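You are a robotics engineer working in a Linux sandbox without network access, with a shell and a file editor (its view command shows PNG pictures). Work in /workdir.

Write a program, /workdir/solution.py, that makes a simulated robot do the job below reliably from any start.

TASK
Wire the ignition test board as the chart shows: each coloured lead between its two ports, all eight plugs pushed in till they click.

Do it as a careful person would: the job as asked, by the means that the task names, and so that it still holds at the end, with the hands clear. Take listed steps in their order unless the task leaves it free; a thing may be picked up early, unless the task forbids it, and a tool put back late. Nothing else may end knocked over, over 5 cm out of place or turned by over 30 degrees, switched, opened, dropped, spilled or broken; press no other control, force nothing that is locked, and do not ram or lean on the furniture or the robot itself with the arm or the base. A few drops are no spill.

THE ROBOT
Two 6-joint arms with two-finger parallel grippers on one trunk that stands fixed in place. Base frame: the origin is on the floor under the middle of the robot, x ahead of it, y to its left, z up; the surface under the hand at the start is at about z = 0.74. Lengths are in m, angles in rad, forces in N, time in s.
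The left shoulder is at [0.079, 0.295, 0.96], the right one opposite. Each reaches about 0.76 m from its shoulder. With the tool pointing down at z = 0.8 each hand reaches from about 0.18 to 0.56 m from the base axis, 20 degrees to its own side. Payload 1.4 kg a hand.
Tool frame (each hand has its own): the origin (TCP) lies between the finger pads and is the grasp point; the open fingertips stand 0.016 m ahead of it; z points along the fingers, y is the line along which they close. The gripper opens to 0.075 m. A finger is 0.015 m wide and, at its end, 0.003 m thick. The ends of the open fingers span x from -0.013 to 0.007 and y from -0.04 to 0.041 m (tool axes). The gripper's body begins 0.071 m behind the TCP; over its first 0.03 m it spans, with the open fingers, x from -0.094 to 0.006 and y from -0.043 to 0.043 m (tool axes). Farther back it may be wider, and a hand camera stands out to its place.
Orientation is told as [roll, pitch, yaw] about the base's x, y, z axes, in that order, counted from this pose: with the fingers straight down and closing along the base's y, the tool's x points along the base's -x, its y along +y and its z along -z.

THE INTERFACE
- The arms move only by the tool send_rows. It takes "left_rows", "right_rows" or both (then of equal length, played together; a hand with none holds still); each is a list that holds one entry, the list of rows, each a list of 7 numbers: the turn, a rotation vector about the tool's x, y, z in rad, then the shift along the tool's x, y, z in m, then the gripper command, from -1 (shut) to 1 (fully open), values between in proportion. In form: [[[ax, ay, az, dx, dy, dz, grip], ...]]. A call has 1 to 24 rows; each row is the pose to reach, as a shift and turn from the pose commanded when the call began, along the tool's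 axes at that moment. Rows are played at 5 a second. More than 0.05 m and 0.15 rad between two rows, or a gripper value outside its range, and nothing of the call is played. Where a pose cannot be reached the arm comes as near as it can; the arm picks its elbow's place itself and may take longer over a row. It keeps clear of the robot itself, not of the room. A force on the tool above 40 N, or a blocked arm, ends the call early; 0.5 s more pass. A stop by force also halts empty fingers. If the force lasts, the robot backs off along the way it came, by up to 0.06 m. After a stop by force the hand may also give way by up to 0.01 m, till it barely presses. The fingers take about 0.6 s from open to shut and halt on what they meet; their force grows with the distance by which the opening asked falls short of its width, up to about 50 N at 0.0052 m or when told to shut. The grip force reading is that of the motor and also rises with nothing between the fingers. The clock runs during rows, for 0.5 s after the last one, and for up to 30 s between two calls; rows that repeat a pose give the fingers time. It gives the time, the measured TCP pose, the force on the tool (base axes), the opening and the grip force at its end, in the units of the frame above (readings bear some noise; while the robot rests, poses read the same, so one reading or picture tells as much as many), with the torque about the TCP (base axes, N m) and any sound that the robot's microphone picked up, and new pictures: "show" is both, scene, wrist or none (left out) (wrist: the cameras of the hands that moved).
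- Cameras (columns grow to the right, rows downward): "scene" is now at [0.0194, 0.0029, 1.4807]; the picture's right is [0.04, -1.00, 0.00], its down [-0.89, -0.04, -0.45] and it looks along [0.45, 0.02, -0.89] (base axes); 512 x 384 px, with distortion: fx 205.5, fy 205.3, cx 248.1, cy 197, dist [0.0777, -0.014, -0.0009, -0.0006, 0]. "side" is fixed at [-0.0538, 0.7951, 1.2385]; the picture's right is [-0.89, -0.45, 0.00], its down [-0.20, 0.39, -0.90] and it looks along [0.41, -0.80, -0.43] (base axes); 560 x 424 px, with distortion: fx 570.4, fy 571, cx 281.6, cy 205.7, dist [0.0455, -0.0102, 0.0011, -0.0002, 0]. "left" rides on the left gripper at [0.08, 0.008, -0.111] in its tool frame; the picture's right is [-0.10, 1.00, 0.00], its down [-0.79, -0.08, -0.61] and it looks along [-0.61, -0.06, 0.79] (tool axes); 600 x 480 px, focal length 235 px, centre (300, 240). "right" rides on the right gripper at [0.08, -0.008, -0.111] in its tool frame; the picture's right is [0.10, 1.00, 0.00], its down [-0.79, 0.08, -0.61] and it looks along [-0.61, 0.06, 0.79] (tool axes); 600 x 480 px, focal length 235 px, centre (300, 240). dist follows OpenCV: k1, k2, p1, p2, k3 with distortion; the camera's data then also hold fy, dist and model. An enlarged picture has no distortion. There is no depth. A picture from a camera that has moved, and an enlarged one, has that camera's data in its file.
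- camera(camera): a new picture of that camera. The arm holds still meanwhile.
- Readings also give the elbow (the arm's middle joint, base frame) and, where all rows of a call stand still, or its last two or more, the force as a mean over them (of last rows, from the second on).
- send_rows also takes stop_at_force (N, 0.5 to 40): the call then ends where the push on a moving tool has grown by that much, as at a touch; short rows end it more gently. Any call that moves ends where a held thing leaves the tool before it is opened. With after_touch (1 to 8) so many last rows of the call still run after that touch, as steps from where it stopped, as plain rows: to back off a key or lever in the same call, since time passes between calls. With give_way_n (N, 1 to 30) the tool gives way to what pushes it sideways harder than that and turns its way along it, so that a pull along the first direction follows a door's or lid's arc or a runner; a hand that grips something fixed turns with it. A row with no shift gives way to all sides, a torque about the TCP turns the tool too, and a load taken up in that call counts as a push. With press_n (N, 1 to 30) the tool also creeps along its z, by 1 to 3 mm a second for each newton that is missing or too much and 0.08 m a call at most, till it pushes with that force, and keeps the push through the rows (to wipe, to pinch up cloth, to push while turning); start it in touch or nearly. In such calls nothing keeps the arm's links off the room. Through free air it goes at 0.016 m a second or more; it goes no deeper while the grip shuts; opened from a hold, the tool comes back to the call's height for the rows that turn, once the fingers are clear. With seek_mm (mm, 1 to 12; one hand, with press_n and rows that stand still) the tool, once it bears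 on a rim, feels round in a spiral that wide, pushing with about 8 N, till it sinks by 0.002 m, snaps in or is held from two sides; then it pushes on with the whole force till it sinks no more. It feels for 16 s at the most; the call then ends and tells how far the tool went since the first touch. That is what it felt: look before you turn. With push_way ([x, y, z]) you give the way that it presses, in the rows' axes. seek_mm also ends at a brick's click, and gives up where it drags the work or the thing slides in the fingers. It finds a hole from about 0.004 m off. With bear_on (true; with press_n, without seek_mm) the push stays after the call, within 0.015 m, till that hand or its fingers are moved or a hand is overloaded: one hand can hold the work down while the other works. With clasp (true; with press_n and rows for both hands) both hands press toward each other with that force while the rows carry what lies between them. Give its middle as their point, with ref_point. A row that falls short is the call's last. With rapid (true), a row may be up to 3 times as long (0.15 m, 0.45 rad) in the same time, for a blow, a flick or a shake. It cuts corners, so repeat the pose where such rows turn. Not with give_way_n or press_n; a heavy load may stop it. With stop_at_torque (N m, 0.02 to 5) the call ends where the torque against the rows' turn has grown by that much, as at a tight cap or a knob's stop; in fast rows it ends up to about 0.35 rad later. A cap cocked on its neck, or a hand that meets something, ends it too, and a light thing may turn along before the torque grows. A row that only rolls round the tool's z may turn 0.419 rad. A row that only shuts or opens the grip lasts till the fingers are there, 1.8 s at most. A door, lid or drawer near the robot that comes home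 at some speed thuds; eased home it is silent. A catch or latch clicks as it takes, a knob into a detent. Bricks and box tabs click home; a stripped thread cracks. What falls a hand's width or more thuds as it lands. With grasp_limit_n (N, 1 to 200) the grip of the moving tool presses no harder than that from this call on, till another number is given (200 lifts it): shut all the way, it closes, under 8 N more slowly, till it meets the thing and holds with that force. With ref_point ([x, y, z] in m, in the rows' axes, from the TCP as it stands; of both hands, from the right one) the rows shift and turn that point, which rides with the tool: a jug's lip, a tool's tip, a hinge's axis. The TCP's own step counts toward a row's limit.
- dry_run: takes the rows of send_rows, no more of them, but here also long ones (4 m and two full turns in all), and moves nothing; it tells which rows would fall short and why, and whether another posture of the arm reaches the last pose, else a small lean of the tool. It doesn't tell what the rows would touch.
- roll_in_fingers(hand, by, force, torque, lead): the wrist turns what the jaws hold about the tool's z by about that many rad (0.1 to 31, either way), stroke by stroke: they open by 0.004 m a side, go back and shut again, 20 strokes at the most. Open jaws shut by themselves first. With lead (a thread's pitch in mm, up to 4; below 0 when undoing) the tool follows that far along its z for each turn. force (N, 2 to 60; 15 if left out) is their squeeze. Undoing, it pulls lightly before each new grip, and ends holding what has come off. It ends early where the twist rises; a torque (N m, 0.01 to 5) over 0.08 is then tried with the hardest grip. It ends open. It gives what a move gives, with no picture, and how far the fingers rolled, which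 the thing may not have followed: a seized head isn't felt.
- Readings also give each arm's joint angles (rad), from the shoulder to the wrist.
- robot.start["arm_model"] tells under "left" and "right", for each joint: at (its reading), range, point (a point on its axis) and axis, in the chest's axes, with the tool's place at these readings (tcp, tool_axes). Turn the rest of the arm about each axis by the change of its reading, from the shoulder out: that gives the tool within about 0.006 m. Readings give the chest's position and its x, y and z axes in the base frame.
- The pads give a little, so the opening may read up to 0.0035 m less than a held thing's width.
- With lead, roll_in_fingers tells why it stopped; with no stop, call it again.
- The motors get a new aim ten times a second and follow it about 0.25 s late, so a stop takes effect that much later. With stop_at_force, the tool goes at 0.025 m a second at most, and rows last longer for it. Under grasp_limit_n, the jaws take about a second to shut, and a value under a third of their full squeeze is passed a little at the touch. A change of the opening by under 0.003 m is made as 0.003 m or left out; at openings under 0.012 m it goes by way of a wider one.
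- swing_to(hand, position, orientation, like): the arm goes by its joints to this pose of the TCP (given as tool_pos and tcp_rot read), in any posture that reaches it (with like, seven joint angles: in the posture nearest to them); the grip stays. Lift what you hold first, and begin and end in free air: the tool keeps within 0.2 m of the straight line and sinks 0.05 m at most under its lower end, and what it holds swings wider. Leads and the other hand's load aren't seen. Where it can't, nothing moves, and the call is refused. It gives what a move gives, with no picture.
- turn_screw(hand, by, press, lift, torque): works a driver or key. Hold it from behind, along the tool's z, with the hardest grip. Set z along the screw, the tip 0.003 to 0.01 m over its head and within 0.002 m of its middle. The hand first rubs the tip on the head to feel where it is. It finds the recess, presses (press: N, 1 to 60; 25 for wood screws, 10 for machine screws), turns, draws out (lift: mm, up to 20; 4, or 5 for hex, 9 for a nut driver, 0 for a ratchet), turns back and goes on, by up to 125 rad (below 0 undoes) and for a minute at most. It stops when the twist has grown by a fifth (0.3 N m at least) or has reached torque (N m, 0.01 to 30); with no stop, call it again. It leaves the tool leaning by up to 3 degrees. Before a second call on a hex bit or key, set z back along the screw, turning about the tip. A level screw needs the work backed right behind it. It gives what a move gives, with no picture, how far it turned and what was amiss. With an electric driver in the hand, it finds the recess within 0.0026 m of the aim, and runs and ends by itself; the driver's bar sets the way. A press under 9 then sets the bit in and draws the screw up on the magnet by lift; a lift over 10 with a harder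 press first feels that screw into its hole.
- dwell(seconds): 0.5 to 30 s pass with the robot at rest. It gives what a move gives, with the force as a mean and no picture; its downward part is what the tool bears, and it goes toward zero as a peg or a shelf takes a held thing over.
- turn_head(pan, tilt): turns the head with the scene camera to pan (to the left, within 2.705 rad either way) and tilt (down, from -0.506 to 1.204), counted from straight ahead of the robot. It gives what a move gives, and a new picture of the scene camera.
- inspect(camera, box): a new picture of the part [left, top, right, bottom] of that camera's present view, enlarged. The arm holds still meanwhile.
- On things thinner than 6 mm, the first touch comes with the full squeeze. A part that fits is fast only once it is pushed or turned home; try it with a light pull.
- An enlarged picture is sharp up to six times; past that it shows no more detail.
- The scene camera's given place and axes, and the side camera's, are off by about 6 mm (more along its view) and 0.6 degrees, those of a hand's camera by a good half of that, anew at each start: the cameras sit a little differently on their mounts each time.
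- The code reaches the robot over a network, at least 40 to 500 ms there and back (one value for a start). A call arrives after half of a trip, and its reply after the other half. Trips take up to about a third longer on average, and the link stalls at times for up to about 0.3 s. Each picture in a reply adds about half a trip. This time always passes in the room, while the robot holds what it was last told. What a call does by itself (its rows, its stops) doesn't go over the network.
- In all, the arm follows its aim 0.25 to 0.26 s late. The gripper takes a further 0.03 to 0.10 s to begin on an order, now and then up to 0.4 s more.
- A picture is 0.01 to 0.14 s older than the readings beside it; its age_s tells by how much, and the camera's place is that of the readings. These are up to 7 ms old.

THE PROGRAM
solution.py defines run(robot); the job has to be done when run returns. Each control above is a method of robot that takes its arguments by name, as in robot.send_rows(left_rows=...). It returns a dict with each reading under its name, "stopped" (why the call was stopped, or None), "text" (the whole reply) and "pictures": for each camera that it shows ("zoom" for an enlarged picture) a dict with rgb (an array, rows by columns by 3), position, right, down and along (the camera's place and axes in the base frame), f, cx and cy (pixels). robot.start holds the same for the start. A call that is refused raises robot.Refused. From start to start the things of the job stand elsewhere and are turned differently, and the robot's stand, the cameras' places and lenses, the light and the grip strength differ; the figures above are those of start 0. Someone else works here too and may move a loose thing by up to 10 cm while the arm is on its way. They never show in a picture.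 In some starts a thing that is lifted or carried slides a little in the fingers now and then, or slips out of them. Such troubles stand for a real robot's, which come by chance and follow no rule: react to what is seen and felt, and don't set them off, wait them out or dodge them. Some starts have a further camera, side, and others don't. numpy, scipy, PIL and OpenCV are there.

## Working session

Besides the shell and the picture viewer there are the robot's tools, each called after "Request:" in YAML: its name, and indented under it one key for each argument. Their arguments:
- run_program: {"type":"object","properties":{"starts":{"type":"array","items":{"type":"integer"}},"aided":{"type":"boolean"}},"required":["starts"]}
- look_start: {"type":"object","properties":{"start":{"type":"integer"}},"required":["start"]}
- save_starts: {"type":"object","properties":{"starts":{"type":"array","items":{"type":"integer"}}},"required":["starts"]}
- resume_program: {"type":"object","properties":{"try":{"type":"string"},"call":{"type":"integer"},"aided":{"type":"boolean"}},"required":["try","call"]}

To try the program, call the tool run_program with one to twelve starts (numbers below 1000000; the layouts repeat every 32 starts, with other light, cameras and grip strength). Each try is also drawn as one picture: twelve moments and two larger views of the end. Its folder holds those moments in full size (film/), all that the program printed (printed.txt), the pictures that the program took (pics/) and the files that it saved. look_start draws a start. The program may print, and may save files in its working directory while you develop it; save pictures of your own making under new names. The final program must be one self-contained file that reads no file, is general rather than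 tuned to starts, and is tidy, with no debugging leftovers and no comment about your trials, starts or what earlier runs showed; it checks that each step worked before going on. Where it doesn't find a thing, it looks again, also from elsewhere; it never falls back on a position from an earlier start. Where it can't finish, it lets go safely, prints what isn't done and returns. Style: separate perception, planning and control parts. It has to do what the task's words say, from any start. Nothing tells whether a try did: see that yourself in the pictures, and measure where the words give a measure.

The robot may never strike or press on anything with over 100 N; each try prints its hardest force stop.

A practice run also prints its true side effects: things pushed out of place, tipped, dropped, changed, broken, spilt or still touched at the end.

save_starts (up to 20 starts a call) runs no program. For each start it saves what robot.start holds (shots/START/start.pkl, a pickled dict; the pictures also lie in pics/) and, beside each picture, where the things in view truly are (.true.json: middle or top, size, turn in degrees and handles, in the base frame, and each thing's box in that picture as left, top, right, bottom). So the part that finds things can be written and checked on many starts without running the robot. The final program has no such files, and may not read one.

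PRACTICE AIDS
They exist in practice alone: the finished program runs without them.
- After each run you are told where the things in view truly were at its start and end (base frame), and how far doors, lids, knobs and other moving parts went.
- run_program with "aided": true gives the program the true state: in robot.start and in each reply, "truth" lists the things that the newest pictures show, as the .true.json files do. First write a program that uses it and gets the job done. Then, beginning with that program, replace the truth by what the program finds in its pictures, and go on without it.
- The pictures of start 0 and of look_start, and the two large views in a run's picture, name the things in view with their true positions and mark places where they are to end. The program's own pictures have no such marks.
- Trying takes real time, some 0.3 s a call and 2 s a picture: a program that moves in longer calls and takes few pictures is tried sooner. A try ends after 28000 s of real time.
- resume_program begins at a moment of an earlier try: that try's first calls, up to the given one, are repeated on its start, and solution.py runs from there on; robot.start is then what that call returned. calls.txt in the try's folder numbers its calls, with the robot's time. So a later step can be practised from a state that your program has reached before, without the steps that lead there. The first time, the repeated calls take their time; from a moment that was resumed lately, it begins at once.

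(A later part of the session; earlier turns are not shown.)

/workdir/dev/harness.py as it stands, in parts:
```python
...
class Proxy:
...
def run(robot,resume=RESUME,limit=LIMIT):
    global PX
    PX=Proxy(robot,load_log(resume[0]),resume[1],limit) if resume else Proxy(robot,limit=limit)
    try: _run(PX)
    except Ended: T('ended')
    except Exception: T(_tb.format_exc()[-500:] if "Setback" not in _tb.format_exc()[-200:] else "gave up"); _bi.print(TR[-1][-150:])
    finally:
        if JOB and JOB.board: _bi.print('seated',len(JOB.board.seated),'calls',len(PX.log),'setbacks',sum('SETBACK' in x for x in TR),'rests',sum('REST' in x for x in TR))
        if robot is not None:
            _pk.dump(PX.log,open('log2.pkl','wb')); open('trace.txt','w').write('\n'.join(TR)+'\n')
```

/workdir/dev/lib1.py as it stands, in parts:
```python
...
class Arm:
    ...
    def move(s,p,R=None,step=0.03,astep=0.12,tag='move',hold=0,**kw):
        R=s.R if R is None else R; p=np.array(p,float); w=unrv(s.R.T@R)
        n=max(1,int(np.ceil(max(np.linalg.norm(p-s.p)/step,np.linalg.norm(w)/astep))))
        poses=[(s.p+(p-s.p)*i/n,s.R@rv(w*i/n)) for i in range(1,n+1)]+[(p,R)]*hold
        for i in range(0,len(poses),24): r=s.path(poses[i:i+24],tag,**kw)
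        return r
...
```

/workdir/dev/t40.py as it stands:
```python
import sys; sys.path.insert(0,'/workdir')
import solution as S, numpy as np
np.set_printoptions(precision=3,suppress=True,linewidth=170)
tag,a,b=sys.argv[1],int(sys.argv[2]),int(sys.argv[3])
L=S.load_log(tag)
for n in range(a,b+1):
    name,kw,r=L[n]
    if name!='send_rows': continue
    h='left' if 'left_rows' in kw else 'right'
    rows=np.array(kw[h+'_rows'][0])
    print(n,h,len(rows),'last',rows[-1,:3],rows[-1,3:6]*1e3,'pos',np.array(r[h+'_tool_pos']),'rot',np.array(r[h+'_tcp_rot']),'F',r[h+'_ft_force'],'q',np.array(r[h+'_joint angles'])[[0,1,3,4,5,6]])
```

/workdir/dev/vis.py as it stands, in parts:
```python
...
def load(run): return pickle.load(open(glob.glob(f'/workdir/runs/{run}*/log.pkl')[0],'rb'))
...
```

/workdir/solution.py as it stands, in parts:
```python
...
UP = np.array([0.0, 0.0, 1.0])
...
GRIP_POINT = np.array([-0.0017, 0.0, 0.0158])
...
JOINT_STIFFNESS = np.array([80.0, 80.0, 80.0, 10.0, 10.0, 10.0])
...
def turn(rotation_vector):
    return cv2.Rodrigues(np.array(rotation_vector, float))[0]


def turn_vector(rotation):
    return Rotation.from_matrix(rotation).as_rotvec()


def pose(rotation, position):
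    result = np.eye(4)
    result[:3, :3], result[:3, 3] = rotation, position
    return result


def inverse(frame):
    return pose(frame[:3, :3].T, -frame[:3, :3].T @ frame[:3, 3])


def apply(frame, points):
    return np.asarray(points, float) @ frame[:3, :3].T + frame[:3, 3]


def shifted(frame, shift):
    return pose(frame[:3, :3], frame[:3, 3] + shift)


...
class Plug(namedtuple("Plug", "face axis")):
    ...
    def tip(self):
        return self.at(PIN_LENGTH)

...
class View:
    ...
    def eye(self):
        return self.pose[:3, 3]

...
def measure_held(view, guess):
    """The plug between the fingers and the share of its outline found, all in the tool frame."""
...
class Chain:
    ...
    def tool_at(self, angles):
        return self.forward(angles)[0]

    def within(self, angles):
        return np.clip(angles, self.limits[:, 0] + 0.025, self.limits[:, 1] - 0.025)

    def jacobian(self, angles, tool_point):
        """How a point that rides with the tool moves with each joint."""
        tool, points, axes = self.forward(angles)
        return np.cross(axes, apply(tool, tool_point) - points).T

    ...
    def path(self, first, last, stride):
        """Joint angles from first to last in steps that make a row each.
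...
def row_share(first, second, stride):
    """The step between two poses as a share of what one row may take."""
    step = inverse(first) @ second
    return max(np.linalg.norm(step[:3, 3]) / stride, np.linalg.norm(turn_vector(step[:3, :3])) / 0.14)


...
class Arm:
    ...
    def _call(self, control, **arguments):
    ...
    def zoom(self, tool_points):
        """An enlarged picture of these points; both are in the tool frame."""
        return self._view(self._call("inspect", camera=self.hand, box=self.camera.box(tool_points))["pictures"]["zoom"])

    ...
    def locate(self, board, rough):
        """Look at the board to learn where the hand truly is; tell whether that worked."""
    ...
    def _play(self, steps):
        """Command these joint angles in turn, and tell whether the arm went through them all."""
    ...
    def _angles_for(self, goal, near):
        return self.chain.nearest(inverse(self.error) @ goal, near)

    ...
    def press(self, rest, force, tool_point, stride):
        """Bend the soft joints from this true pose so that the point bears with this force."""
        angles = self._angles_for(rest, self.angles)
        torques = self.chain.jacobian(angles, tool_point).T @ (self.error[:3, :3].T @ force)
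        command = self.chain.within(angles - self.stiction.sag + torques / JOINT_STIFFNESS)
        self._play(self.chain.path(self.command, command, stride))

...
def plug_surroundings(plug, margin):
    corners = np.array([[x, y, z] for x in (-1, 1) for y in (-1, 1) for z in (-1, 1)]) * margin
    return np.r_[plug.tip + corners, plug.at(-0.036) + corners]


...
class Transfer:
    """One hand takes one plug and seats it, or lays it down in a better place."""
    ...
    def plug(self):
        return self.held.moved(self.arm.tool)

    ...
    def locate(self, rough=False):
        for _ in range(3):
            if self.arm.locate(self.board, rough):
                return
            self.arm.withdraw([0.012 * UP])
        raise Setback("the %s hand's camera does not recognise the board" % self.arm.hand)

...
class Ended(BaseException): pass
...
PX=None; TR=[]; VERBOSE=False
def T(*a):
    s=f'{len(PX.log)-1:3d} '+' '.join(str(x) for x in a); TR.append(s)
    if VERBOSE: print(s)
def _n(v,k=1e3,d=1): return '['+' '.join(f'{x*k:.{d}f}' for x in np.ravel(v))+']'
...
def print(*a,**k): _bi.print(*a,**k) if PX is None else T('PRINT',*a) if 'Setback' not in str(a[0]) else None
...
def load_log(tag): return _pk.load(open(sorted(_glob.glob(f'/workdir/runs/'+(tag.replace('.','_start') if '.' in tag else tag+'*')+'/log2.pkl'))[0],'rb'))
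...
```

```bash
cd /workdir; grep -l -E "press_n|seek_mm" runs/*/solution.py | tr '\n' ' '; echo; ls dev; grep -h -E "press_n|seek_mm" runs/*/solution.py | sort | uniq -c | cut -c1-260; cat dev/exp1.py | head -60
```

```text
runs/008_start0/solution.py 
base.py
build.sh
cams005.pkl
e1.py
e10.py
e2.py
e3.py
e4.py
e5.py
e6.py
e7.py
e8.py
e9.py
ed.py
ev_hand.py
ev_head.py
ev_reg.py
exp1.py
fits.py
harness.py
kin.py
lib0.py
lib1.py
mkset.py
model.py
out.png
pics.py
plan_all.py
plug0.py
pushes.py
reg0.py
set_023.0.pkl
set_023.1.pkl
set_023.4.pkl
set_023.7.pkl
sh2.py
sheet.py
sol023.py
sol025.py
src_v1
src_v2
sum.sh
t1.py
t10.py
t11.py
t16.py
t17.py
t2.py
t23.py
t3.py
t30.py
t31.py
t4.py
t40.py
t5.py
t6.py
t7.py
t8.py
t9.py
u1.py
u2.py
u3.py
vis.py
      1     r=L.path([(L.p,L.R)]*3,press_n=20,seek_mm=4,push_way=[float(np.cos(a)),0,float(np.sin(a))]); print(r['text']); 

def _run(robot):
    job=Job(robot); rs=np.random.default_rng(1); out=[]
    for arm in job.arms.values():
        park(arm,0.1); arm.learn_mount()
        arm.astray=True; park(arm); T('swung',_n(arm.angles-arm.command,1,3))
    for hand,arm in job.arms.items():
        ch=arm.chain; sg=1 if hand=='left' else -1
        start=pose_for(USUAL_HOLD,upright(np.array([.45,.1*sg,.98])),np.array([-1.,0,0])); arm.travel([start])
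        k=0
        while k<45:
            y=rs.uniform(-.15,.35)*sg; z=rs.uniform(.75,.92); hd=rs.uniform(-2.2,2.2)*1+np.pi; dp=rs.uniform(0,1.57)
            ax=pointing(hd,dp); side=np.array([np.sin(dp)*np.cos(hd),np.sin(dp)*np.sin(hd),np.cos(dp)])
            P=[pose_for(USUAL_HOLD,Plug(np.array([x,y,z]),ax),side) for x in np.linspace(.37,.16,15)]
            A=[ch.solve(p,ch.home,.05) for p in P]; A=[a for a,m in A if m<1e-3]
            if len(A)<13: continue
            k+=1; steps=list(np.linspace(arm.command,A[0],7))[1:]+A[1:]
            s0=inverse(ch.tool_at(arm.command)); rows=[[*map(float,turn_vector((s0@ch.tool_at(a))[:3,:3])),*map(float,(s0@ch.tool_at(a))[:3,3]),1.0] for a in steps]
            try: r=robot.dry_run(**{hand+'_rows':[rows]})['text']
            except robot.Refused as e: r='REF '+str(e)
            out.append((hand,[ch.tool_at(a) for a in steps],steps,r))
        park(arm)
    _pk.dump(out,open('probe.pkl','wb'))
```

```bash
cd /workdir; python3 dev/t40.py 025.6 74 81 | cut -c1-230; python3 - <<'E'
import sys; sys.path.insert(0,'/workdir')
import solution as S
L=S.load_log('025.6'); print(L[77][2]['text']); print(L[77][1]); print(L[76][2]['text'])
print(L[0][2]['arm_model']['right'])
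E
```

```text
75 right 3 last [ 0.017  0.144 -0.043] [54.124 -9.796  1.35 ] pos [0.483 0.092 0.791] rot [-0.058 -0.896  0.494] F [0.9, 0.7, 5.6] q [ 0.819  0.88   1.573 -0.168  1.878  0.211]
76 right 3 last [ 0.014  0.119 -0.035] [44.424 -6.166  4.065] pos [0.485 0.092 0.788] rot [-0.045 -0.903  0.478] F [-0.6, 0.0, 0.9] q [ 0.817  0.888  1.573 -0.182  1.88   0.218]
77 right 8 last [ 0.041  0.387 -0.12 ] [137.533 -25.312 -10.695] pos [0.485 0.092 0.788] rot [-0.047 -0.915  0.482] F [0.9, -0.4, -0.5] q [ 0.819  0.887  1.587 -0.209  1.881  0.213]
78 right 4 last [ 0.054  0.49  -0.143] [165.43  -33.312 -21.852] pos [0.485 0.091 0.786] rot [-0.047 -0.918  0.484] F [0.6, -0.2, -1.2] q [ 0.815  0.89   1.593 -0.222  1.878  0.209]
79 right 5 last [ 0.069  0.613 -0.173] [201.059 -41.866 -38.416] pos [0.485 0.09  0.786] rot [-0.018 -0.916  0.466] F [3.4, 2.9, -4.2] q [ 0.808  0.883  1.604 -0.23   1.857  0.215]
80 right 6 last [ 0.104  0.733 -0.209] [232.904 -53.892 -56.834] pos [0.486 0.089 0.785] rot [ 0.002 -0.923  0.44 ] F [-2.4, -1.8, 4.9] q [ 0.806  0.885  1.613 -0.246  1.859  0.227]
81 right 7 last [ 0.128  0.887 -0.258] [267.851 -71.125 -85.566] pos [0.486 0.089 0.785] rot [ 0.015 -0.925  0.436] F [-7.6, -4.8, 7.2] q [ 0.801  0.885  1.618 -0.257  1.845  0.225]
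t: 76.6
left_tool_pos: [0.3455, 0.4685, 1.0367]
left_tcp_rot: [0.0, -0.991, 0.103]
left_ft_force: [0.2, 0.5, -0.4]
left_wrist_torque: [0.01, -0.01, -0.01]
left_grip_width: 0.0751
left_grip_force: 0.2
left_joint angles: [-0.742, -0.379, 0.0, 2.164, 0.469, 1.049, -0.387]
left_elbow: [0.0031, 0.248, 1.2052]
right_tool_pos: [0.4849, 0.0922, 0.7878]
right_tcp_rot: [-0.047, -0.915, 0.482]
right_ft_force: [0.9, -0.4, -0.5]
right_wrist_torque: [0.01, 0.03, -0.01]
right_grip_width: 0.01
right_grip_force: 51.5
right_joint angles: [0.819, 0.887, 0.0, 1.587, -0.209, 1.881, 0.213]
right_elbow: [0.214, -0.136, 1.127]
right joints allow a turn about the tool's z of: [1.745, -2.269]
chest position: [0.0, -0.0002, 0.9602]
chest axes: [[1.0, 0.0, 0.0], [0.0, 1.0, 0.0], [0.0, 0.0, 1.0]]
head pan, tilt: [0.0, 1.051]
stops so far: 2
stopped in row 8 (right hand): the arm was blocked; the commanded pose is now the measured one
{'right_rows': [[[0.004998856544763556, 0.04812948424576875, -0.015899489543989037, 0.01718574407854434, -0.003206301348606111, -0.0014672531587991144, -1.0], [0.010012001612339956, 0.09633262367781406, -0.03155879621184587, 0.034369176690697834, -0.006399786396775686, -0.002897500037300285, -1.0], [0.01504620348661345, 0.14460764149140087, -0.046976945396443474, 0.05155229121324845, -0.009580777843439053, -0.0042904973052383805, -1.0], [0.020108240942722306, 0.19295274859549033, -0.06215295483859826, 0.0687370877343545, -0.012749634624239337, -0.005646102050388971, -1.0], [0.025204909096501527, 0.24136614120723107, -0.07708583359439879, 0.0859255674695043, -0.015906751059103552, -0.006964272423648443, -1.0], [0.03034302526747997, 0.28984599839468644, -0.09177458100752071, 0.10311972716558726, -0.019052555900836626, -0.008245068017779078, -1.0], [0.035529434891868966, 0.3383904795898636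, -0.10621818568749884, 0.1203215535029456, -0.022187511281772265, -0.009488649967840684, -1.0], [0.04077101747124661, 0.3869977219842616, -0.12041562448277655, 0.1375330175160847, -0.025312111566063306, -0.01069528078190106, -1.0]]]}
t: 73.9
left_tool_pos: [0.3454, 0.4686, 1.0366]
left_tcp_rot: [0.0, -0.989, 0.103]
left_ft_force: [-0.5, 0.1, 0.6]
left_wrist_torque: [0.01, -0.02, 0.01]
left_grip_width: 0.0751
left_grip_force: 0.0
left_joint angles: [-0.742, -0.379, 0.0, 2.164, 0.469, 1.049, -0.387]
left_elbow: [0.0031, 0.248, 1.2052]
right_tool_pos: [0.4847, 0.092, 0.7885]
right_tcp_rot: [-0.045, -0.903, 0.478]
right_ft_force: [-0.6, 0.0, 0.9]
right_wrist_torque: [0.02, 0.0, -0.05]
right_grip_width: 0.01
right_grip_force: 52.0
right_joint angles: [0.817, 0.888, 0.0, 1.573, -0.182, 1.88, 0.218]
right_elbow: [0.214, -0.136, 1.127]
right joints allow a turn about the tool's z of: [1.745, -2.269]
chest position: [0.0, -0.0002, 0.9602]
chest axes: [[1.0, 0.0, 0.0], [0.0, 1.0, 0.0], [0.0, 0.0, 1.0]]
head pan, tilt: [0.0, 1.051]
stops so far: 1
stopped in row 3 (right hand): the arm was blocked; the commanded pose is now the measured one
{'at': [0.2611, 0.22044, 0.0, 1.56992, 1.37375, 1.5783, 0.2618], 'range': [[-2.58309, 3.01942], [-1.53589, 2.05949], [0.0, 0.0], [0.03491, 3.05433], [-1.53589, 1.53589], [0.03491, 3.10669], [-2.05949, 2.05949]], 'point': [[0.06, -0.3, -0.0409], [0.0793, -0.2948, 0.0], [0.0793, -0.2948, 0.0], [0.1351, -0.2799, 0.2576], [0.3787, -0.2148, 0.2628], [0.4153, -0.2051, 0.1879], [0.3764, -0.2157, 0.1535]], 'axis': [[0.0, 0.0, 1.0], [-0.2581, 0.9661, 0.0], [0.0, 0.0, 0.0], [-0.2581, 0.9661, 0.0], [-0.2581, 0.9661, 0.0], [-0.9659, -0.258, 0.0227], [-0.02, -0.013, -0.9997]], 'slides': [False, False, False, False, False, False, False], 'tcp': [0.3298, -0.2174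, 0.0234], 'tool_axes': [[-0.9998, 0.0009, 0.02], [0.0006, 0.9999, -0.013], [-0.02, -0.013, -0.9997]]}
```

```bash
cd /workdir; cat > dev/t41.py <<'E'
import sys,re; sys.path.insert(0,'/workdir')
import solution as S, numpy as np
np.set_printoptions(precision=3,suppress=True,linewidth=170)
for tag in sys.argv[1:]:
  L=S.load_log(tag)
  tr=open(f'/workdir/runs/{tag.replace(".","_start")}/trace.txt').read().split('\n')
  pr={int(l.split()[0]):l.split()[2] for l in tr if ' press ' in l}
  cum=np.eye(4); 
  for n,f in pr.items():
    name,kw,r=L[n]
    if float(f)<=0: cum=np.eye(4); continue
    h='left' if 'left_rows' in kw else 'right'
    rows=np.array(kw[h+'_rows'][0]); m=re.search(r'stopped in row (\d+)',r['text'])
    ps=[cum@S.pose(S.turn(x[:3]),x[3:6]) for x in rows]
    k=int(m[1]) if m else len(rows)
    if float(f)>9: print(tag,n,f,'rows',len(rows),'stop',m and m[1],'dist %.3f ang %.2f'%(np.linalg.norm(ps[k-1][:3,3]),np.linalg.norm(S.turn_vector(ps[k-1][:3,:3]))),'dt %.1f'%(r['t']-L[n-1][2]['t']),'snap' if 'snap' in r['text'] else '')
    cum=np.eye(4) if m else ps[-1]
E
python3 dev/t41.py 025.6 | head -42;  python3 dev/t41.py 025.0 | head -22
```

```text
025.6 77 13 rows 8 stop 8 dist 0.140 ang 0.41 dt 2.7 
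025.6 78 16 rows 4 stop 4 dist 0.170 ang 0.51 dt 1.9 
025.6 79 20 rows 5 stop 5 dist 0.209 ang 0.64 dt 2.1 
025.6 80 24 rows 6 stop 6 dist 0.246 ang 0.77 dt 2.2 
025.6 81 29 rows 7 stop 7 dist 0.290 ang 0.93 dt 2.4 
025.6 130 13 rows 7 stop 7 dist 0.127 ang 0.34 dt 2.5 
025.6 131 16 rows 4 stop 4 dist 0.157 ang 0.45 dt 1.9 
025.6 132 20 rows 5 stop 5 dist 0.197 ang 0.58 dt 2.1 
025.6 133 24 rows 6 stop 6 dist 0.234 ang 0.72 dt 2.4 
025.6 134 29 rows 7 stop 7 dist 0.280 ang 0.88 dt 2.4 
025.6 181 13 rows 2 stop None dist 0.123 ang 0.37 dt 1.0 
025.6 182 16 rows 1 stop 1 dist 0.149 ang 0.46 dt 1.3 snap
025.6 263 13 rows 8 stop 8 dist 0.141 ang 0.43 dt 2.7 
025.6 264 16 rows 4 stop 4 dist 0.170 ang 0.53 dt 2.1 
025.6 265 20 rows 5 stop 5 dist 0.208 ang 0.67 dt 2.1 
025.6 266 24 rows 6 stop 6 dist 0.244 ang 0.78 dt 2.3 
025.6 267 29 rows 7 stop 7 dist 0.287 ang 0.94 dt 2.2 
025.6 307 13 rows 7 stop 7 dist 0.127 ang 0.37 dt 2.5 
025.6 308 16 rows 4 stop 4 dist 0.156 ang 0.47 dt 1.9 
025.6 309 20 rows 5 stop 5 dist 0.194 ang 0.60 dt 2.1 
025.6 310 24 rows 6 stop 6 dist 0.230 ang 0.73 dt 2.2 
025.6 311 29 rows 7 stop 7 dist 0.273 ang 0.89 dt 2.4 
025.6 368 13 rows 7 stop 7 dist 0.139 ang 0.42 dt 2.4 
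025.6 369 16 rows 4 stop 4 dist 0.170 ang 0.53 dt 1.9 
025.6 370 20 rows 5 stop 5 dist 0.209 ang 0.66 dt 2.1 snap
025.6 413 13 rows 2 stop None dist 0.109 ang 0.35 dt 1.0 
025.6 414 16 rows 1 stop None dist 0.134 ang 0.43 dt 0.7 
025.6 415 20 rows 1 stop 1 dist 0.166 ang 0.54 dt 1.3 
025.6 416 24 rows 5 stop None dist 0.192 ang 0.67 dt 1.6 
025.6 417 29 rows 1 stop 1 dist 0.237 ang 0.80 dt 1.3 
025.6 507 13 rows 3 stop 3 dist 0.139 ang 0.39 dt 1.7 
025.6 508 16 rows 4 stop 4 dist 0.143 ang 0.43 dt 1.9 snap
025.6 555 13 rows 6 stop 6 dist 0.115 ang 0.37 dt 2.3 
025.6 556 16 rows 4 stop 4 dist 0.141 ang 0.47 dt 1.8 
025.6 557 20 rows 5 stop 5 dist 0.174 ang 0.59 dt 2.1 
025.6 558 24 rows 5 stop 5 dist 0.202 ang 0.70 dt 2.1 
025.6 559 29 rows 6 stop 6 dist 0.240 ang 0.83 dt 2.3 
025.6 591 13 rows 6 stop 6 dist 0.109 ang 0.37 dt 2.2 
025.6 592 16 rows 4 stop 4 dist 0.133 ang 0.46 dt 1.9 
025.6 593 20 rows 5 stop 5 dist 0.161 ang 0.56 dt 2.1 
025.6 594 24 rows 5 stop 5 dist 0.181 ang 0.61 dt 2.2 
025.6 595 29 rows 6 stop 6 dist 0.213 ang 0.74 dt 2.3 
025.0 43 13 rows 2 stop None dist 0.106 ang 0.34 dt 1.3 snap
025.0 79 13 rows 2 stop None dist 0.102 ang 0.33 dt 1.4 snap
025.0 116 13 rows 2 stop 2 dist 0.108 ang 0.35 dt 1.9 snap
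025.0 154 13 rows 2 stop None dist 0.111 ang 0.36 dt 1.3 
025.0 155 16 rows 1 stop None dist 0.138 ang 0.45 dt 1.3 
025.0 156 20 rows 1 stop 1 dist 0.169 ang 0.56 dt 1.6 
025.0 157 24 rows 5 stop 5 dist 0.189 ang 0.68 dt 2.5 
025.0 158 29 rows 6 stop None dist 0.227 ang 0.81 dt 1.8 
025.0 201 13 rows 2 stop None dist 0.098 ang 0.30 dt 1.3 snap
025.0 236 13 rows 2 stop None dist 0.100 ang 0.32 dt 1.3 snap
025.0 292 13 rows 2 stop None dist 0.123 ang 0.37 dt 1.3 
025.0 293 16 rows 1 stop 1 dist 0.149 ang 0.46 dt 1.6 snap
025.0 325 13 rows 2 stop None dist 0.112 ang 0.35 dt 1.3 
025.0 326 16 rows 1 stop 1 dist 0.135 ang 0.43 dt 1.6 
025.0 327 20 rows 4 stop 4 dist 0.154 ang 0.53 dt 2.2 snap
025.0 381 13 rows 2 stop 2 dist 0.124 ang 0.38 dt 1.8 
025.0 382 16 rows 4 stop 4 dist 0.131 ang 0.43 dt 2.3 
025.0 383 20 rows 4 stop 4 dist 0.165 ang 0.55 dt 2.2 snap
```

```bash
cd /workdir; cat dev/build.sh; cat > dev/exp2.py <<'E'

_ph=Transfer.push_home
def _state(self,hole,label):
    arm=self.arm; arm.locate(self.board,False); tool=arm.tool; read=arm.chain.tool_at(arm.angles)
    t=[x for x in PX.last.get('truth',[]) if x['name'].startswith(self.move.colour) and 'plug' in x['name']]
    t=min(t,key=lambda x:np.linalg.norm(np.array(x['centre'])-hole)) if t else {}
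    held,sh=measure_held(arm.zoom(plug_surroundings(self.held,0.004)),self.held); self.held=held
    B=np.array([self.side,np.cross(UP,self.side),UP])
    if 'tool0' not in ST: ST.update(tool0=tool,read0=read,q0=arm.angles)
    d=lambda a,b:f"{_n(B@(apply(a,GRIP_POINT)-apply(b,GRIP_POINT)))}{_n(B@turn_vector(a[:3,:3]@b[:3,:3].T),57.3)}"
    _bi.print(label,'true',d(tool,ST['tool0']),'read',d(read,ST['read0']),'dq',_n(arm.angles-ST['q0'],1e3,0),'tip',_n(B@(self.plug.tip-hole)),'tilt',_n(B[:2]@self.plug.axis,57.3),'lean%.1f'%np.degrees(held.lean),'T',t.get('tilt'),t.get('centre'),arm.heard)
def _exp(self,hole):
    if len(PX.log)<=PX.upto: return _ph(self,hole)
    arm,start,top=self.arm,self.arm.tool,self.plug.tip[2]
    _state(self,hole,'F0')
    for f in (3,6,8,10,11.5,0):
        arm.press(shifted(start,-min(top-self.plug.tip[2]+0.002,0.007)*UP),-f*UP,self.held.face,0.02); _state(self,hole,f'F{f}'+('B' if PX.log[-1][2].get('stopped') else ''))
    raise Ended()
Transfer.push_home=_exp
E
dev/build.sh dev "('025.6',74)"; cat dev/exp2.py >> solution.py
```

```text
#!/bin/bash
# build.sh final | build.sh dev [RESUME] [LIMIT]
cd /workdir
if [ "$1" = final ]; then cat src/*.py > solution.py; else
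(cat src/*.py; echo; echo "RESUME=${2:-None}; LIMIT=${3:-10**9}"; cat dev/harness.py) > solution.py; fi
python3 -c "import ast;ast.parse(open('/workdir/solution.py').read())"
```

Request:
resume_program:
  try: "025_start6"
  call: 74
  aided: true

```text
start 6: the program ran to its end; ended at 93 s after 20 calls; force stops 0; side effects: ig white lead b is still touched; picture: runs/026_start6/film.png
truly, at the start (base frame, m): red lead middle [0.324, 0.008, 0.742]; red bullet plug middle [0.343, 0.206, 0.746], turned 1.0 degrees; red bullet plug middle [0.306, -0.191, 0.746], turned 174.0 degrees; white lead middle [0.331, -0.097, 0.743]; white bullet plug middle [0.314, 0.059, 0.746], turned -172.0 degrees; white bullet plug middle [0.324, -0.256, 0.746], turned -4.0 degrees; yellow lead middle [0.371, -0.071, 0.742]; yellow bullet plug middle [0.348, 0.125, 0.746], turned 18.0 degrees; yellow bullet plug middle [0.36, -0.27, 0.746], turned 124.0 degrees; green lead middle [0.381, -0.027, 0.744]; green bullet plug middle [0.392, 0.132, 0.746], turned 173.0 degrees; green bullet plug middle [0.355, -0.182, 0.746], turned -9.0 degrees; thrust washer middle [0.332, 0.3, 0.748], turned 90.0 degrees; case dowel middle [0.39, 0.3, 0.754], turned 90.0 degrees; countershaft middle [0.5, 0.295, 0.795], turned 90.0 degrees; shift drum middle [0.45, 0.345, 0.791], turned 90.0 degrees
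truly, at the end (base frame, m): red lead middle [0.325, 0.007, 0.743]; red bullet plug middle [0.345, 0.206, 0.746], turned -6.0 degrees; red bullet plug middle [0.312, -0.191, 0.746], turned 178.0 degrees; white lead middle [0.417, 0.163, 0.802]; white bullet plug middle [0.289, 0.15, 0.746], turned -88.0 degrees; white bullet plug middle [0.482, 0.112, 0.792], turned 2.0 degrees; yellow lead middle [0.371, -0.071, 0.742]; yellow bullet plug middle [0.348, 0.125, 0.746], turned 18.0 degrees; yellow bullet plug middle [0.36, -0.27, 0.746], turned 169.0 degrees; green lead middle [0.381, -0.027, 0.744]; green bullet plug middle [0.392, 0.132, 0.746], turned 172.0 degrees; green bullet plug middle [0.355, -0.183, 0.746], turned -9.0 degrees; countershaft middle [0.5, 0.295, 0.795], turned 90.0 degrees; case dowel middle [0.39, 0.3, 0.754], turned 90.0 degrees; shift drum middle [0.45, 0.345, 0.791], turned 90.0 degrees; thrust washer middle [0.332, 0.3, 0.748], turned 90.0 degrees
F0 true [0.0 0.0 0.0][0.0 0.0 -0.0] read [0.0 0.0 0.0][-0.0 0.0 -0.0] dq [0 0 0 0 0 0] tip [2.3 -0.1 -2.3] tilt [0.5 0.3] lean30.9 T 2 [0.482, 0.112, 0.798] []
F3 true [0.1 0.2 -1.3][-0.1 -0.3 -0.3] read [1.1 0.7 -2.0][0.2 -0.4 -0.2] dq [0 3 -2 8 3 2] tip [2.7 0.1 -3.5] tilt [1.0 0.2] lean30.7 T 2 [0.482, 0.112, 0.797] []
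F6B true [-0.1 0.2 -2.1][-0.2 -0.3 -0.6] read [0.0 0.6 -1.9][-0.1 -0.1 -0.5] dq [-0 5 -3 3 5 7] tip [2.8 0.1 -4.5] tilt [0.9 0.1] lean30.9 T 2 [0.482, 0.112, 0.796] []
F8B true [0.1 0.3 -6.2][-0.1 -0.3 -0.5] read [-0.4 2.2 -5.8][0.0 0.0 -0.4] dq [-3 14 2 -15 4 2] tip [2.6 -0.0 -8.7] tilt [0.6 0.1] lean31.2 T 2 [0.482, 0.112, 0.792] []
F10B true [0.0 0.1 -6.1][0.2 -0.0 -0.2] read [-0.3 2.0 -6.0][0.4 0.2 -0.2] dq [-2 14 5 -20 5 -5] tip [2.7 0.1 -8.7] tilt [0.5 0.4] lean31.0 T 2 [0.482, 0.112, 0.792] []
F11.5B true [-0.2 0.0 -6.4][0.2 0.1 0.1] read [-1.0 2.4 -6.3][0.3 0.2 0.0] dq [-4 15 3 -22 1 -8] tip [2.5 -0.0 -8.9] tilt [0.7 0.5] lean30.7 T 2 [0.482, 0.112, 0.792] []
F0 true [-0.2 0.0 -6.4][0.2 0.0 0.1] read [-1.0 2.5 -6.5][0.3 0.1 0.0] dq [-4 16 3 -21 0 -8] tip [2.6 -0.0 -9.1] tilt [0.9 0.5] lean30.5 T 2 [0.482, 0.112, 0.792] []
seated 0 calls 95 setbacks 0 rests 0
```

```bash
cd /workdir; cat > dev/exp3.py <<'E'

def _exp(self,hole):
    if len(PX.log)<=PX.upto: return _ph(self,hole)
    arm,start,top=self.arm,self.arm.tool,self.plug.tip[2]
    _state(self,hole,'F0')
    rest=shifted(start,-0.0065*UP)
    def cmd(f):
        angles=arm._angles_for(rest,arm.angles)
        tq=arm.chain.jacobian(angles,self.held.face).T@(arm.error[:3,:3].T@(-f*UP))
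        return arm.chain.within(angles-arm.stiction.sag+tq/JOINT_STIFFNESS)
    C={f:cmd(f) for f in (6,10,13,16,20,24)}
    for f,c in C.items():
        steps=arm.chain.path(arm.command,c,0.03); steps+=steps[-1:]*3
        s0=inverse(arm.chain.tool_at(arm.command)); P=[s0@arm.chain.tool_at(a) for a in steps]
        rows=[[*map(float,turn_vector(p[:3,:3])),*map(float,p[:3,3]),-1.0] for p in P]
        r=arm._call('send_rows',**{arm.hand+'_rows':[rows]},press_n=f,push_way=(s0[:3,:3]@-UP).tolist(),bear_on=True)
        arm.command=c
        _bi.print(f,r[arm.hand+'_ft_force'],r[arm.hand+'_wrist_torque'],TR[-1][:300] if 'TXT' in TR[-1] else '')
        _state(self,hole,f'F{f}')
        if any('snap' in h for h in arm.heard): break
    raise Ended()
Transfer.push_home=_exp
E
dev/build.sh dev "('025.6',74)"; cat dev/exp2.py dev/exp3.py >> solution.py
```

```text
(no output)
```

Request:
resume_program:
  try: "025_start6"
  call: 74
  aided: true

```text
start 6: the program ran to its end; ended at 93 s after 20 calls; force stops 0; side effects: ig white lead b is still touched; picture: runs/027_start6/film.png
truly, at the start (base frame, m): red lead middle [0.324, 0.008, 0.742]; red bullet plug middle [0.343, 0.206, 0.746], turned 1.0 degrees; red bullet plug middle [0.306, -0.191, 0.746], turned 174.0 degrees; white lead middle [0.331, -0.097, 0.743]; white bullet plug middle [0.314, 0.059, 0.746], turned -172.0 degrees; white bullet plug middle [0.324, -0.256, 0.746], turned -4.0 degrees; yellow lead middle [0.371, -0.071, 0.742]; yellow bullet plug middle [0.348, 0.125, 0.746], turned 18.0 degrees; yellow bullet plug middle [0.36, -0.27, 0.746], turned 124.0 degrees; green lead middle [0.381, -0.027, 0.744]; green bullet plug middle [0.392, 0.132, 0.746], turned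 173.0 degrees; green bullet plug middle [0.355, -0.182, 0.746], turned -9.0 degrees; thrust washer middle [0.332, 0.3, 0.748], turned 90.0 degrees; case dowel middle [0.39, 0.3, 0.754], turned 90.0 degrees; countershaft middle [0.5, 0.295, 0.795], turned 90.0 degrees; shift drum middle [0.45, 0.345, 0.791], turned 90.0 degrees
truly, at the end (base frame, m): red lead middle [0.325, 0.007, 0.743]; red bullet plug middle [0.345, 0.206, 0.746], turned -6.0 degrees; red bullet plug middle [0.312, -0.191, 0.746], turned 178.0 degrees; white lead middle [0.42, 0.164, 0.796]; white bullet plug middle [0.29, 0.15, 0.746], turned -74.0 degrees; white bullet plug middle [0.484, 0.113, 0.791], turned 0.0 degrees; yellow lead middle [0.371, -0.071, 0.742]; yellow bullet plug middle [0.348, 0.125, 0.746], turned 18.0 degrees; yellow bullet plug middle [0.36, -0.27, 0.746], turned 169.0 degrees; green lead middle [0.381, -0.027, 0.744]; green bullet plug middle [0.392, 0.132, 0.746], turned 172.0 degrees; green bullet plug middle [0.355, -0.183, 0.746], turned -9.0 degrees; countershaft middle [0.5, 0.295, 0.795], turned 90.0 degrees; shift drum middle [0.45, 0.345, 0.791], turned 90.0 degrees; thrust washer middle [0.332, 0.3, 0.748], turned 90.0 degrees; main shaft middle [0.55, 0.345, 0.803], turned 90.0 degrees
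F0 true [0.0 0.0 0.0][-0.0 0.0 0.0] read [0.0 0.0 0.0][-0.0 0.0 -0.0] dq [0 0 0 0 0 0] tip [2.3 -0.1 -2.3] tilt [0.6 0.3] lean30.8 T 2 [0.482, 0.112, 0.798] []
6 [-2.5, -3.2, 8.7] [0.01, -0.07, 0.0] 
F6 true [-0.0 0.1 -6.4][-0.0 -0.4 -0.5] read [1.2 1.8 -7.5][0.5 -0.4 -0.1] dq [-1 15 -1 -5 5 -3] tip [2.8 0.1 -8.8] tilt [1.0 0.3] lean30.8 T 2 [0.482, 0.112, 0.792] []
10 [-0.4, 0.0, 0.4] [0.05, 0.02, -0.03]  80 TXT ['stopped in row 5 (right hand): the arm was blocked; the commanded pose is now the measured one']
F10 true [-0.4 0.1 -6.8][0.1 -0.5 -0.5] read [-0.6 1.4 -6.3][0.3 -0.0 -0.3] dq [-1 17 -3 -11 6 -0] tip [2.7 0.0 -9.4] tilt [1.6 0.4] lean30.4 T 2 [0.482, 0.112, 0.791] []
13 [-7.1, -3.9, 9.8] [-0.03, 0.1, -0.03] 
F13 true [-2.5 -0.4 -7.1][1.2 -0.5 -1.3] read [-2.9 2.2 -7.3][1.5 -0.3 -0.8] dq [4 31 -32 14 29 -6] tip [3.4 0.3 -9.4] tilt [6.7 1.7] lean25.2 T 2 [0.483, 0.113, 0.791] []
16 [-11.2, -7.9, 16.1] [0.11, -0.08, -0.03] 
F16 true [-3.4 -0.8 -7.2][2.2 -0.8 -1.4] read [-3.4 2.3 -8.7][2.8 -0.9 -0.9] dq [8 43 -59 45 44 -14] tip [3.4 0.3 -9.0] tilt [7.5 2.3] lean24.8 T 4 [0.483, 0.113, 0.791] []
20 [-10.6, -6.6, 20.3] [0.23, -0.21, -0.04] 
F20 true [-3.7 -1.1 -7.1][2.8 -1.2 -1.5] read [-2.8 3.9 -8.8][3.7 -1.7 -1.2] dq [9 46 -76 76 54 -16] tip [3.6 0.2 -8.9] tilt [8.4 2.8] lean24.3 T 5 [0.484, 0.113, 0.791] []
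24 [-1.2, 0.3, -0.6] [0.26, -0.16, -0.04]  92 TXT ['stopped in row 5 (right hand): the arm was blocked; the commanded pose is now the measured one']
F24 true [-3.7 -1.1 -7.1][3.2 -1.4 -2.3] read [-4.4 2.3 -5.8][3.7 -1.2 -2.1] dq [15 48 -89 86 71 -2] tip [3.8 0.2 -9.2] tilt [8.5 3.1] lean24.4 T 5 [0.484, 0.113, 0.791] []
seated 0 calls 95 setbacks 0 rests 0
```

```bash
cd /workdir; cat > dev/exp3.py <<'E'

def _profile(self,rest,loads):
    arm=self.arm; B=np.array([self.side,np.cross(UP,self.side),-UP])
    angles=arm._angles_for(rest,arm.angles); J=arm.chain.jacobian(angles,self.held.face)
    steps=[arm.command]
    for f in loads:
        c=arm.chain.within(angles-arm.stiction.sag+J.T@(arm.error[:3,:3].T@(np.array(f,float)@B))/JOINT_STIFFNESS)
        n=int(np.ceil(row_share(arm.chain.tool_at(steps[-1]),arm.chain.tool_at(c),0.048)*1.03))
        steps+=list(np.linspace(steps[-1],c,max(n,1)+1))[1:]
    ok=arm._play(steps[1:]); return f'{len(steps)-1}rows {ok}'
def _exp(self,hole):
    if len(PX.log)<=PX.upto: return _ph(self,hole)
    arm,start,top=self.arm,self.arm.tool,self.plug.tip[2]
    _state(self,hole,'F0')
    rest=shifted(start,-0.008*UP)
    for name,loads in EXPS:
        s=_profile(self,rest,loads)
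        _state(self,hole,name+' '+s)
        if any('snap' in h for h in arm.heard): break
    raise Ended()
Transfer.push_home=_exp
def hold(f,n=8,l=(0,0)): return [(0,0,f/2),(0,0,f)]+[(*l,f)]*n+[(0,0,0),(0,0,0)]
def circle(f,r): return [(0,0,f/2),(0,0,f)]+[(r*np.cos(a),r*np.sin(a),f) for a in np.arange(0,12)*np.pi/4]+[(0,0,0),(0,0,0)]
EXPS=[('F7',hold(7,3)),('F13',hold(13)),('F16',hold(16)),('F20',hold(20)),('c16,2',circle(16,2)),('c16,4',circle(16,4)),('c20,4',circle(20,4)),('c24,4',circle(24,4))]
E
dev/build.sh dev "('025.6',74)"; cat dev/exp2.py dev/exp3.py >> solution.py
```

```text
(no output)
```

Request:
resume_program:
  try: "025_start6"
  call: 74
  aided: true

```text
start 6: the program ran to its end; ended at 92 s after 11 calls; force stops 0; side effects: ig white lead b is still touched; picture: runs/028_start6/film.png
truly, at the start (base frame, m): red lead middle [0.324, 0.008, 0.742]; red bullet plug middle [0.343, 0.206, 0.746], turned 1.0 degrees; red bullet plug middle [0.306, -0.191, 0.746], turned 174.0 degrees; white lead middle [0.331, -0.097, 0.743]; white bullet plug middle [0.314, 0.059, 0.746], turned -172.0 degrees; white bullet plug middle [0.324, -0.256, 0.746], turned -4.0 degrees; yellow lead middle [0.371, -0.071, 0.742]; yellow bullet plug middle [0.348, 0.125, 0.746], turned 18.0 degrees; yellow bullet plug middle [0.36, -0.27, 0.746], turned 124.0 degrees; green lead middle [0.381, -0.027, 0.744]; green bullet plug middle [0.392, 0.132, 0.746], turned 173.0 degrees; green bullet plug middle [0.355, -0.182, 0.746], turned -9.0 degrees; thrust washer middle [0.332, 0.3, 0.748], turned 90.0 degrees; case dowel middle [0.39, 0.3, 0.754], turned 90.0 degrees; countershaft middle [0.5, 0.295, 0.795], turned 90.0 degrees; shift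 drum middle [0.45, 0.345, 0.791], turned 90.0 degrees
truly, at the end (base frame, m): red lead middle [0.325, 0.007, 0.743]; red bullet plug middle [0.345, 0.206, 0.746], turned -6.0 degrees; red bullet plug middle [0.312, -0.191, 0.746], turned 178.0 degrees; white lead middle [0.417, 0.163, 0.798]; white bullet plug middle [0.289, 0.15, 0.746], turned -85.0 degrees; white bullet plug middle [0.482, 0.112, 0.786], turned 1.0 degrees; yellow lead middle [0.371, -0.071, 0.742]; yellow bullet plug middle [0.348, 0.125, 0.746], turned 18.0 degrees; yellow bullet plug middle [0.36, -0.27, 0.746], turned 169.0 degrees; green lead middle [0.381, -0.027, 0.744]; green bullet plug middle [0.392, 0.132, 0.746], turned 172.0 degrees; green bullet plug middle [0.355, -0.183, 0.746], turned -9.0 degrees; countershaft middle [0.5, 0.295, 0.795], turned 90.0 degrees; shift drum middle [0.45, 0.345, 0.791], turned 90.0 degrees; thrust washer middle [0.332, 0.3, 0.748], turned 90.0 degrees; main shaft middle [0.55, 0.345, 0.803], turned 90.0 degrees
F0 true [0.0 0.0 0.0][-0.0 -0.0 0.0] read [0.0 0.0 0.0][-0.0 0.0 0.0] dq [0 0 0 0 0 0] tip [2.4 -0.1 -2.3] tilt [0.8 0.4] lean30.7 T 2 [0.482, 0.112, 0.798] []
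F7 8rows True true [-0.0 0.3 -5.9][-0.2 -0.6 -0.9] read [0.4 0.2 -5.5][-0.2 -0.2 -0.5] dq [1 13 -2 -6 5 10] tip [2.6 0.1 -8.2] tilt [0.7 0.0] lean31.3 T 2 [0.482, 0.112, 0.792] []
F13 16rows True true [0.2 0.3 -6.7][-0.4 0.0 -0.7] read [0.5 0.3 -6.8][-0.2 0.3 -0.5] dq [1 14 9 -27 7 9] tip [2.5 0.0 -9.1] tilt [0.3 -0.1] lean31.1 T 3 [0.482, 0.112, 0.791] []
F16 17rows True true [-0.3 0.2 -12.1][-0.1 -0.5 -0.7] read [-0.1 0.2 -11.5][0.0 -0.1 -0.4] dq [-4 28 -2 -23 2 6] tip [3.0 2.2 -14.7] tilt [4.5 0.4] lean27.5 T 2 [0.482, 0.112, 0.786] ['heard: snap']
seated 0 calls 86 setbacks 0 rests 0
```

```bash
cd /workdir; python3 - <<'E'
import re
s=open('dev/harness.py').read()
s=s.replace("""    global PX
    PX=Proxy(""","""    global PX
    if isinstance(resume,str):
        st=robot.start; key=lambda r:(r.get('t'),tuple(r.get('left_tool_pos',())),tuple(r.get('right_tool_pos',())))
        for d in sorted(_glob.glob(f'/workdir/runs/{resume}_*/log2.pkl')):
            if f"{st['t']:.1f}" not in open(_os.path.dirname(d)+'/calls.txt').read(): continue
            hit=[n for n,e in enumerate(_pk.load(open(d,'rb'))) if key(e[2])==key(st)]
            if hit: resume=(d.split('/')[-2].replace('_start','.'),hit[-1]); _bi.print('resuming',resume); break
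    PX=Proxy(""")
open('dev/harness.py','w').write(s)
s=open('dev/exp3.py').read()
s=s[:s.index('EXPS=[')]+"EXPS=[('F7',hold(7,3)),('F13',hold(13)),('F15',hold(15)),('F17',hold(17)),('c17,2',circle(17,2)),('F20',hold(20)),('c20,3',circle(20,3))]\n"
s=s.replace("rest=shifted(start,-0.008*UP)","rest=shifted(start,(hole[2]-0.010-top)*UP)").replace("        if any('snap'","        if 'False' in s: _bi.print(TR[-3:]); break\n        if any('snap'")
open('dev/exp3.py','w').write(s)
s=open('dev/exp2.py').read()
s=s.replace("""'true',d(tool,ST['tool0']),'read',d(read,ST['read0']),'dq',_n(arm.angles-ST['q0'],1e3,0),""","""'true',d(tool,ST['tool0']),""").replace("t.get('centre'),","")
open('dev/exp2.py','w').write(s)
E
head -3 runs/025_start8/calls.txt; sed -n 33,35p runs/025_start8/calls.txt | cut -c1-100
dev/build.sh dev "'025'"; cat dev/exp2.py dev/exp3.py >> solution.py
```

```text
1 3.2 s send_rows
2 3.3 s inspect
3 4.8 s send_rows
33 42.8 s camera
34 44.2 s send_rows
35 45.2 s send_rows
```

Request:
resume_program:
  try: "025_start8"
  call: 33
  aided: true

```text
start 8: the program ran to its end; ended at 43 s after 0 calls; force stops 0; side effects: ig green lead b is still touched; picture: runs/029_start8/film.png
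truly, at the start (base frame, m): red lead middle [0.238, 0.089, 0.743]; red bullet plug middle [0.272, 0.285, 0.746], turned 169.0 degrees; red bullet plug middle [0.226, -0.108, 0.746], turned 5.0 degrees; white lead middle [0.242, 0.067, 0.746]; white bullet plug middle [0.22, 0.223, 0.746], turned -167.0 degrees; white bullet plug middle [0.24, -0.091, 0.746], turned -3.0 degrees; yellow lead middle [0.283, 0.042, 0.742]; yellow bullet plug middle [0.291, 0.241, 0.746], turned 172.0 degrees; yellow bullet plug middle [0.274, -0.156, 0.746], turned 172.0 degrees; green lead middle [0.334, 0.022, 0.742]; green bullet plug middle [0.338, 0.181, 0.746], turned 0.0 degrees; green bullet plug middle [0.331, -0.137, 0.746], turned 10.0 degrees; countershaft middle [0.45, 0.395, 0.795], turned 90.0 degrees; case dowel middle [0.34, 0.4, 0.754], turned 90.0 degrees; thrust washer middle [0.282, 0.4, 0.748], turned 90.0 degrees; shift drum middle [0.4, 0.445, 0.791], turned 90.0 degrees
truly, at the end (base frame, m): red lead middle [0.238, 0.089, 0.743]; red bullet plug middle [0.272, 0.285, 0.746], turned 169.0 degrees; red bullet plug middle [0.226, -0.108, 0.746], turned 5.0 degrees; white lead middle [0.242, 0.067, 0.746]; white bullet plug middle [0.22, 0.223, 0.746], turned -167.0 degrees; white bullet plug middle [0.24, -0.091, 0.746], turned -3.0 degrees; yellow lead middle [0.283, 0.042, 0.742]; yellow bullet plug middle [0.291, 0.241, 0.746], turned 172.0 degrees; yellow bullet plug middle [0.274, -0.156, 0.746], turned 172.0 degrees; green lead middle [0.417, 0.006, 0.82]; green bullet plug middle [0.339, 0.11, 0.748], turned -152.0 degrees; green bullet plug middle [0.432, -0.08, 0.8], turned 8.0 degrees; shift drum middle [0.4, 0.445, 0.791], turned 90.0 degrees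; countershaft middle [0.45, 0.395, 0.795], turned 90.0 degrees; blue work t-shirt middle [0.419, -0.357, 0.783], its own corners (two of the hem, then the upper outer ends) [[0.535, -0.391, 0.742], [0.465, -0.249, 0.742], [0.414, -0.279, 0.749], [0.443, -0.399, 0.741]], the middle of its top edge [0.351, -0.253, 0.745], 12% lying open; case dowel middle [0.34, 0.45, 0.754], turned 90.0 degrees
lution.py", line 1690, in call
    if n<=s.upto and n<len(s.old):
       ^^^^^^^^^
TypeError: '<=' not supported between instances of 'int' and 'str'
```

Request:
resume_program:
  try: "025_start2"
  call: 158
  aided: true

```text
start 2: the program ran to its end; ended at 195 s after 0 calls; force stops 0; side effects: ig yellow lead b is still touched; ig yellow lead is still touched; picture: runs/030_start2/film.png
truly, at the start (base frame, m): red lead middle [0.363, 0.132, 0.742]; red bullet plug middle [0.39, 0.329, 0.746], turned -5.0 degrees; red bullet plug middle [0.336, -0.065, 0.746], turned 170.0 degrees; white lead middle [0.356, 0.011, 0.747]; white bullet plug middle [0.324, 0.167, 0.746], turned -170.0 degrees; white bullet plug middle [0.392, -0.143, 0.746], turned 19.0 degrees; yellow lead middle [0.407, 0.104, 0.744]; yellow bullet plug middle [0.427, 0.302, 0.746], turned 177.0 degrees; yellow bullet plug middle [0.347, -0.082, 0.746], turned -18.0 degrees; green lead middle [0.446, -0.021, 0.742]; green bullet plug middle [0.453, 0.138, 0.746], turned -1.0 degrees; green bullet plug middle [0.439, -0.18, 0.746], turned 9.0 degrees; thrust washer middle [0.382, 0.4, 0.748], turned 90.0 degrees; blue work t-shirt middle [0.518, -0.357, 0.783], its own corners (two of the hem, then the upper outer ends) [[0.635, -0.391, 0.742], [0.565, -0.25, 0.742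], [0.514, -0.279, 0.749], [0.543, -0.399, 0.741]], the middle of its top edge [0.451, -0.253, 0.745], 12% lying open; case dowel middle [0.44, 0.4, 0.754], turned 90.0 degrees; thrust washer middle [0.382, 0.45, 0.748], turned 90.0 degrees
truly, at the end (base frame, m): red lead middle [0.363, 0.132, 0.742]; red bullet plug middle [0.39, 0.329, 0.746], turned -5.0 degrees; red bullet plug middle [0.336, -0.065, 0.746], turned 170.0 degrees; white lead middle [0.356, 0.005, 0.747]; white bullet plug middle [0.325, 0.161, 0.746], turned -170.0 degrees; white bullet plug middle [0.389, -0.151, 0.746], turned 16.0 degrees; yellow lead middle [0.545, -0.073, 0.89]; yellow bullet plug middle [0.533, 0.027, 0.786], turned -170.0 degrees; yellow bullet plug middle [0.532, -0.156, 0.8], turned -40.0 degrees; green lead middle [0.546, -0.041, 0.874]; green bullet plug middle [0.533, -0.011, 0.786], turned -148.0 degrees; green bullet plug middle [0.533, -0.08, 0.786], turned 10.0 degrees; blue work t-shirt middle [0.518, -0.357, 0.783], its own corners (two of the hem, then the upper outer ends) [[0.635, -0.391, 0.742], [0.565, -0.25, 0.742], [0.514, -0.279, 0.749], [0.543, -0.399, 0.741]], the middle of its top edge [0.451, -0.253, 0.745], 12% lying open; shift drum middle [0.5, 0.445, 0.791], turned 90.0 degrees; thrust washer middle [0.382, 0.45, 0.748], turned 90.0 degrees; case dowel middle [0.44, 0.45, 0.754], turned 90.0 degrees
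lution.py", line 1690, in call
    if n<=s.upto and n<len(s.old):
       ^^^^^^^^^
TypeError: '<=' not supported between instances of 'int' and 'str'
```

Request:
resume_program:
  try: "025_start0"
  call: 151
  aided: true

```text
start 0: the program ran to its end; ended at 239 s after 0 calls; force stops 0; side effects: ig red lead b is still touched; picture: runs/031_start0/film.png
truly, at the start (base frame, m): red lead middle [0.265, 0.031, 0.742]; red bullet plug middle [0.245, 0.229, 0.746], turned 7.0 degrees; red bullet plug middle [0.285, -0.167, 0.746], turned -174.0 degrees; white lead middle [0.289, 0.057, 0.743]; white bullet plug middle [0.285, 0.215, 0.746], turned 178.0 degrees; white bullet plug middle [0.311, -0.1, 0.746], turned 13.0 degrees; yellow lead middle [0.316, 0.042, 0.742]; yellow bullet plug middle [0.312, 0.241, 0.746], turned 155.0 degrees; yellow bullet plug middle [0.321, -0.156, 0.746], turned 179.0 degrees; green lead middle [0.344, 0.08, 0.742]; green bullet plug middle [0.347, 0.239, 0.746], turned 0.0 degrees; green bullet plug middle [0.341, -0.079, 0.746], turned 13.0 degrees; countershaft middle [0.45, 0.395, 0.795], turned 90.0 degrees; case dowel middle [0.34, 0.4, 0.754], turned 90.0 degrees; thrust washer middle [0.282, 0.4, 0.748], turned 90.0 degrees; shift drum middle [0.4, 0.445, 0.791], turned 90.0 degrees
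truly, at the end (base frame, m): red lead middle [0.438, 0.196, 0.893]; red bullet plug middle [0.433, 0.288, 0.787], turned -178.0 degrees; red bullet plug middle [0.432, 0.103, 0.798], turned -60.0 degrees; white lead middle [0.438, 0.173, 0.874]; white bullet plug middle [0.433, 0.212, 0.786], turned -157.0 degrees; white bullet plug middle [0.433, 0.141, 0.786], turned -67.0 degrees; yellow lead middle [0.32, 0.042, 0.742]; yellow bullet plug middle [0.312, 0.242, 0.746], turned 176.0 degrees; yellow bullet plug middle [0.321, -0.157, 0.746], turned 179.0 degrees; green lead middle [0.344, 0.08, 0.742]; green bullet plug middle [0.347, 0.239, 0.746], turned 0.0 degrees; green bullet plug middle [0.341, -0.079, 0.746], turned 128.0 degrees; blue work t-shirt middle [0.418, -0.357, 0.783], its own corners (two of the hem, then the upper outer ends) [[0.535, -0.391, 0.742], [0.465, -0.25, 0.742], [0.414, -0.279, 0.749], [0.443, -0.399, 0.741]], the middle of its top edge [0.351, -0.253, 0.745], 12% lying open; countershaft middle [0.45, 0.395, 0.795], turned 90.0 degrees; wiring chart middle [0.729, 0.065, 0.873], turned -90.0 degrees; case dowel middle [0.34, 0.4, 0.754], turned 90.0 degrees
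lution.py", line 1690, in call
    if n<=s.upto and n<len(s.old):
       ^^^^^^^^^
TypeError: '<=' not supported between instances of 'int' and 'str'
```

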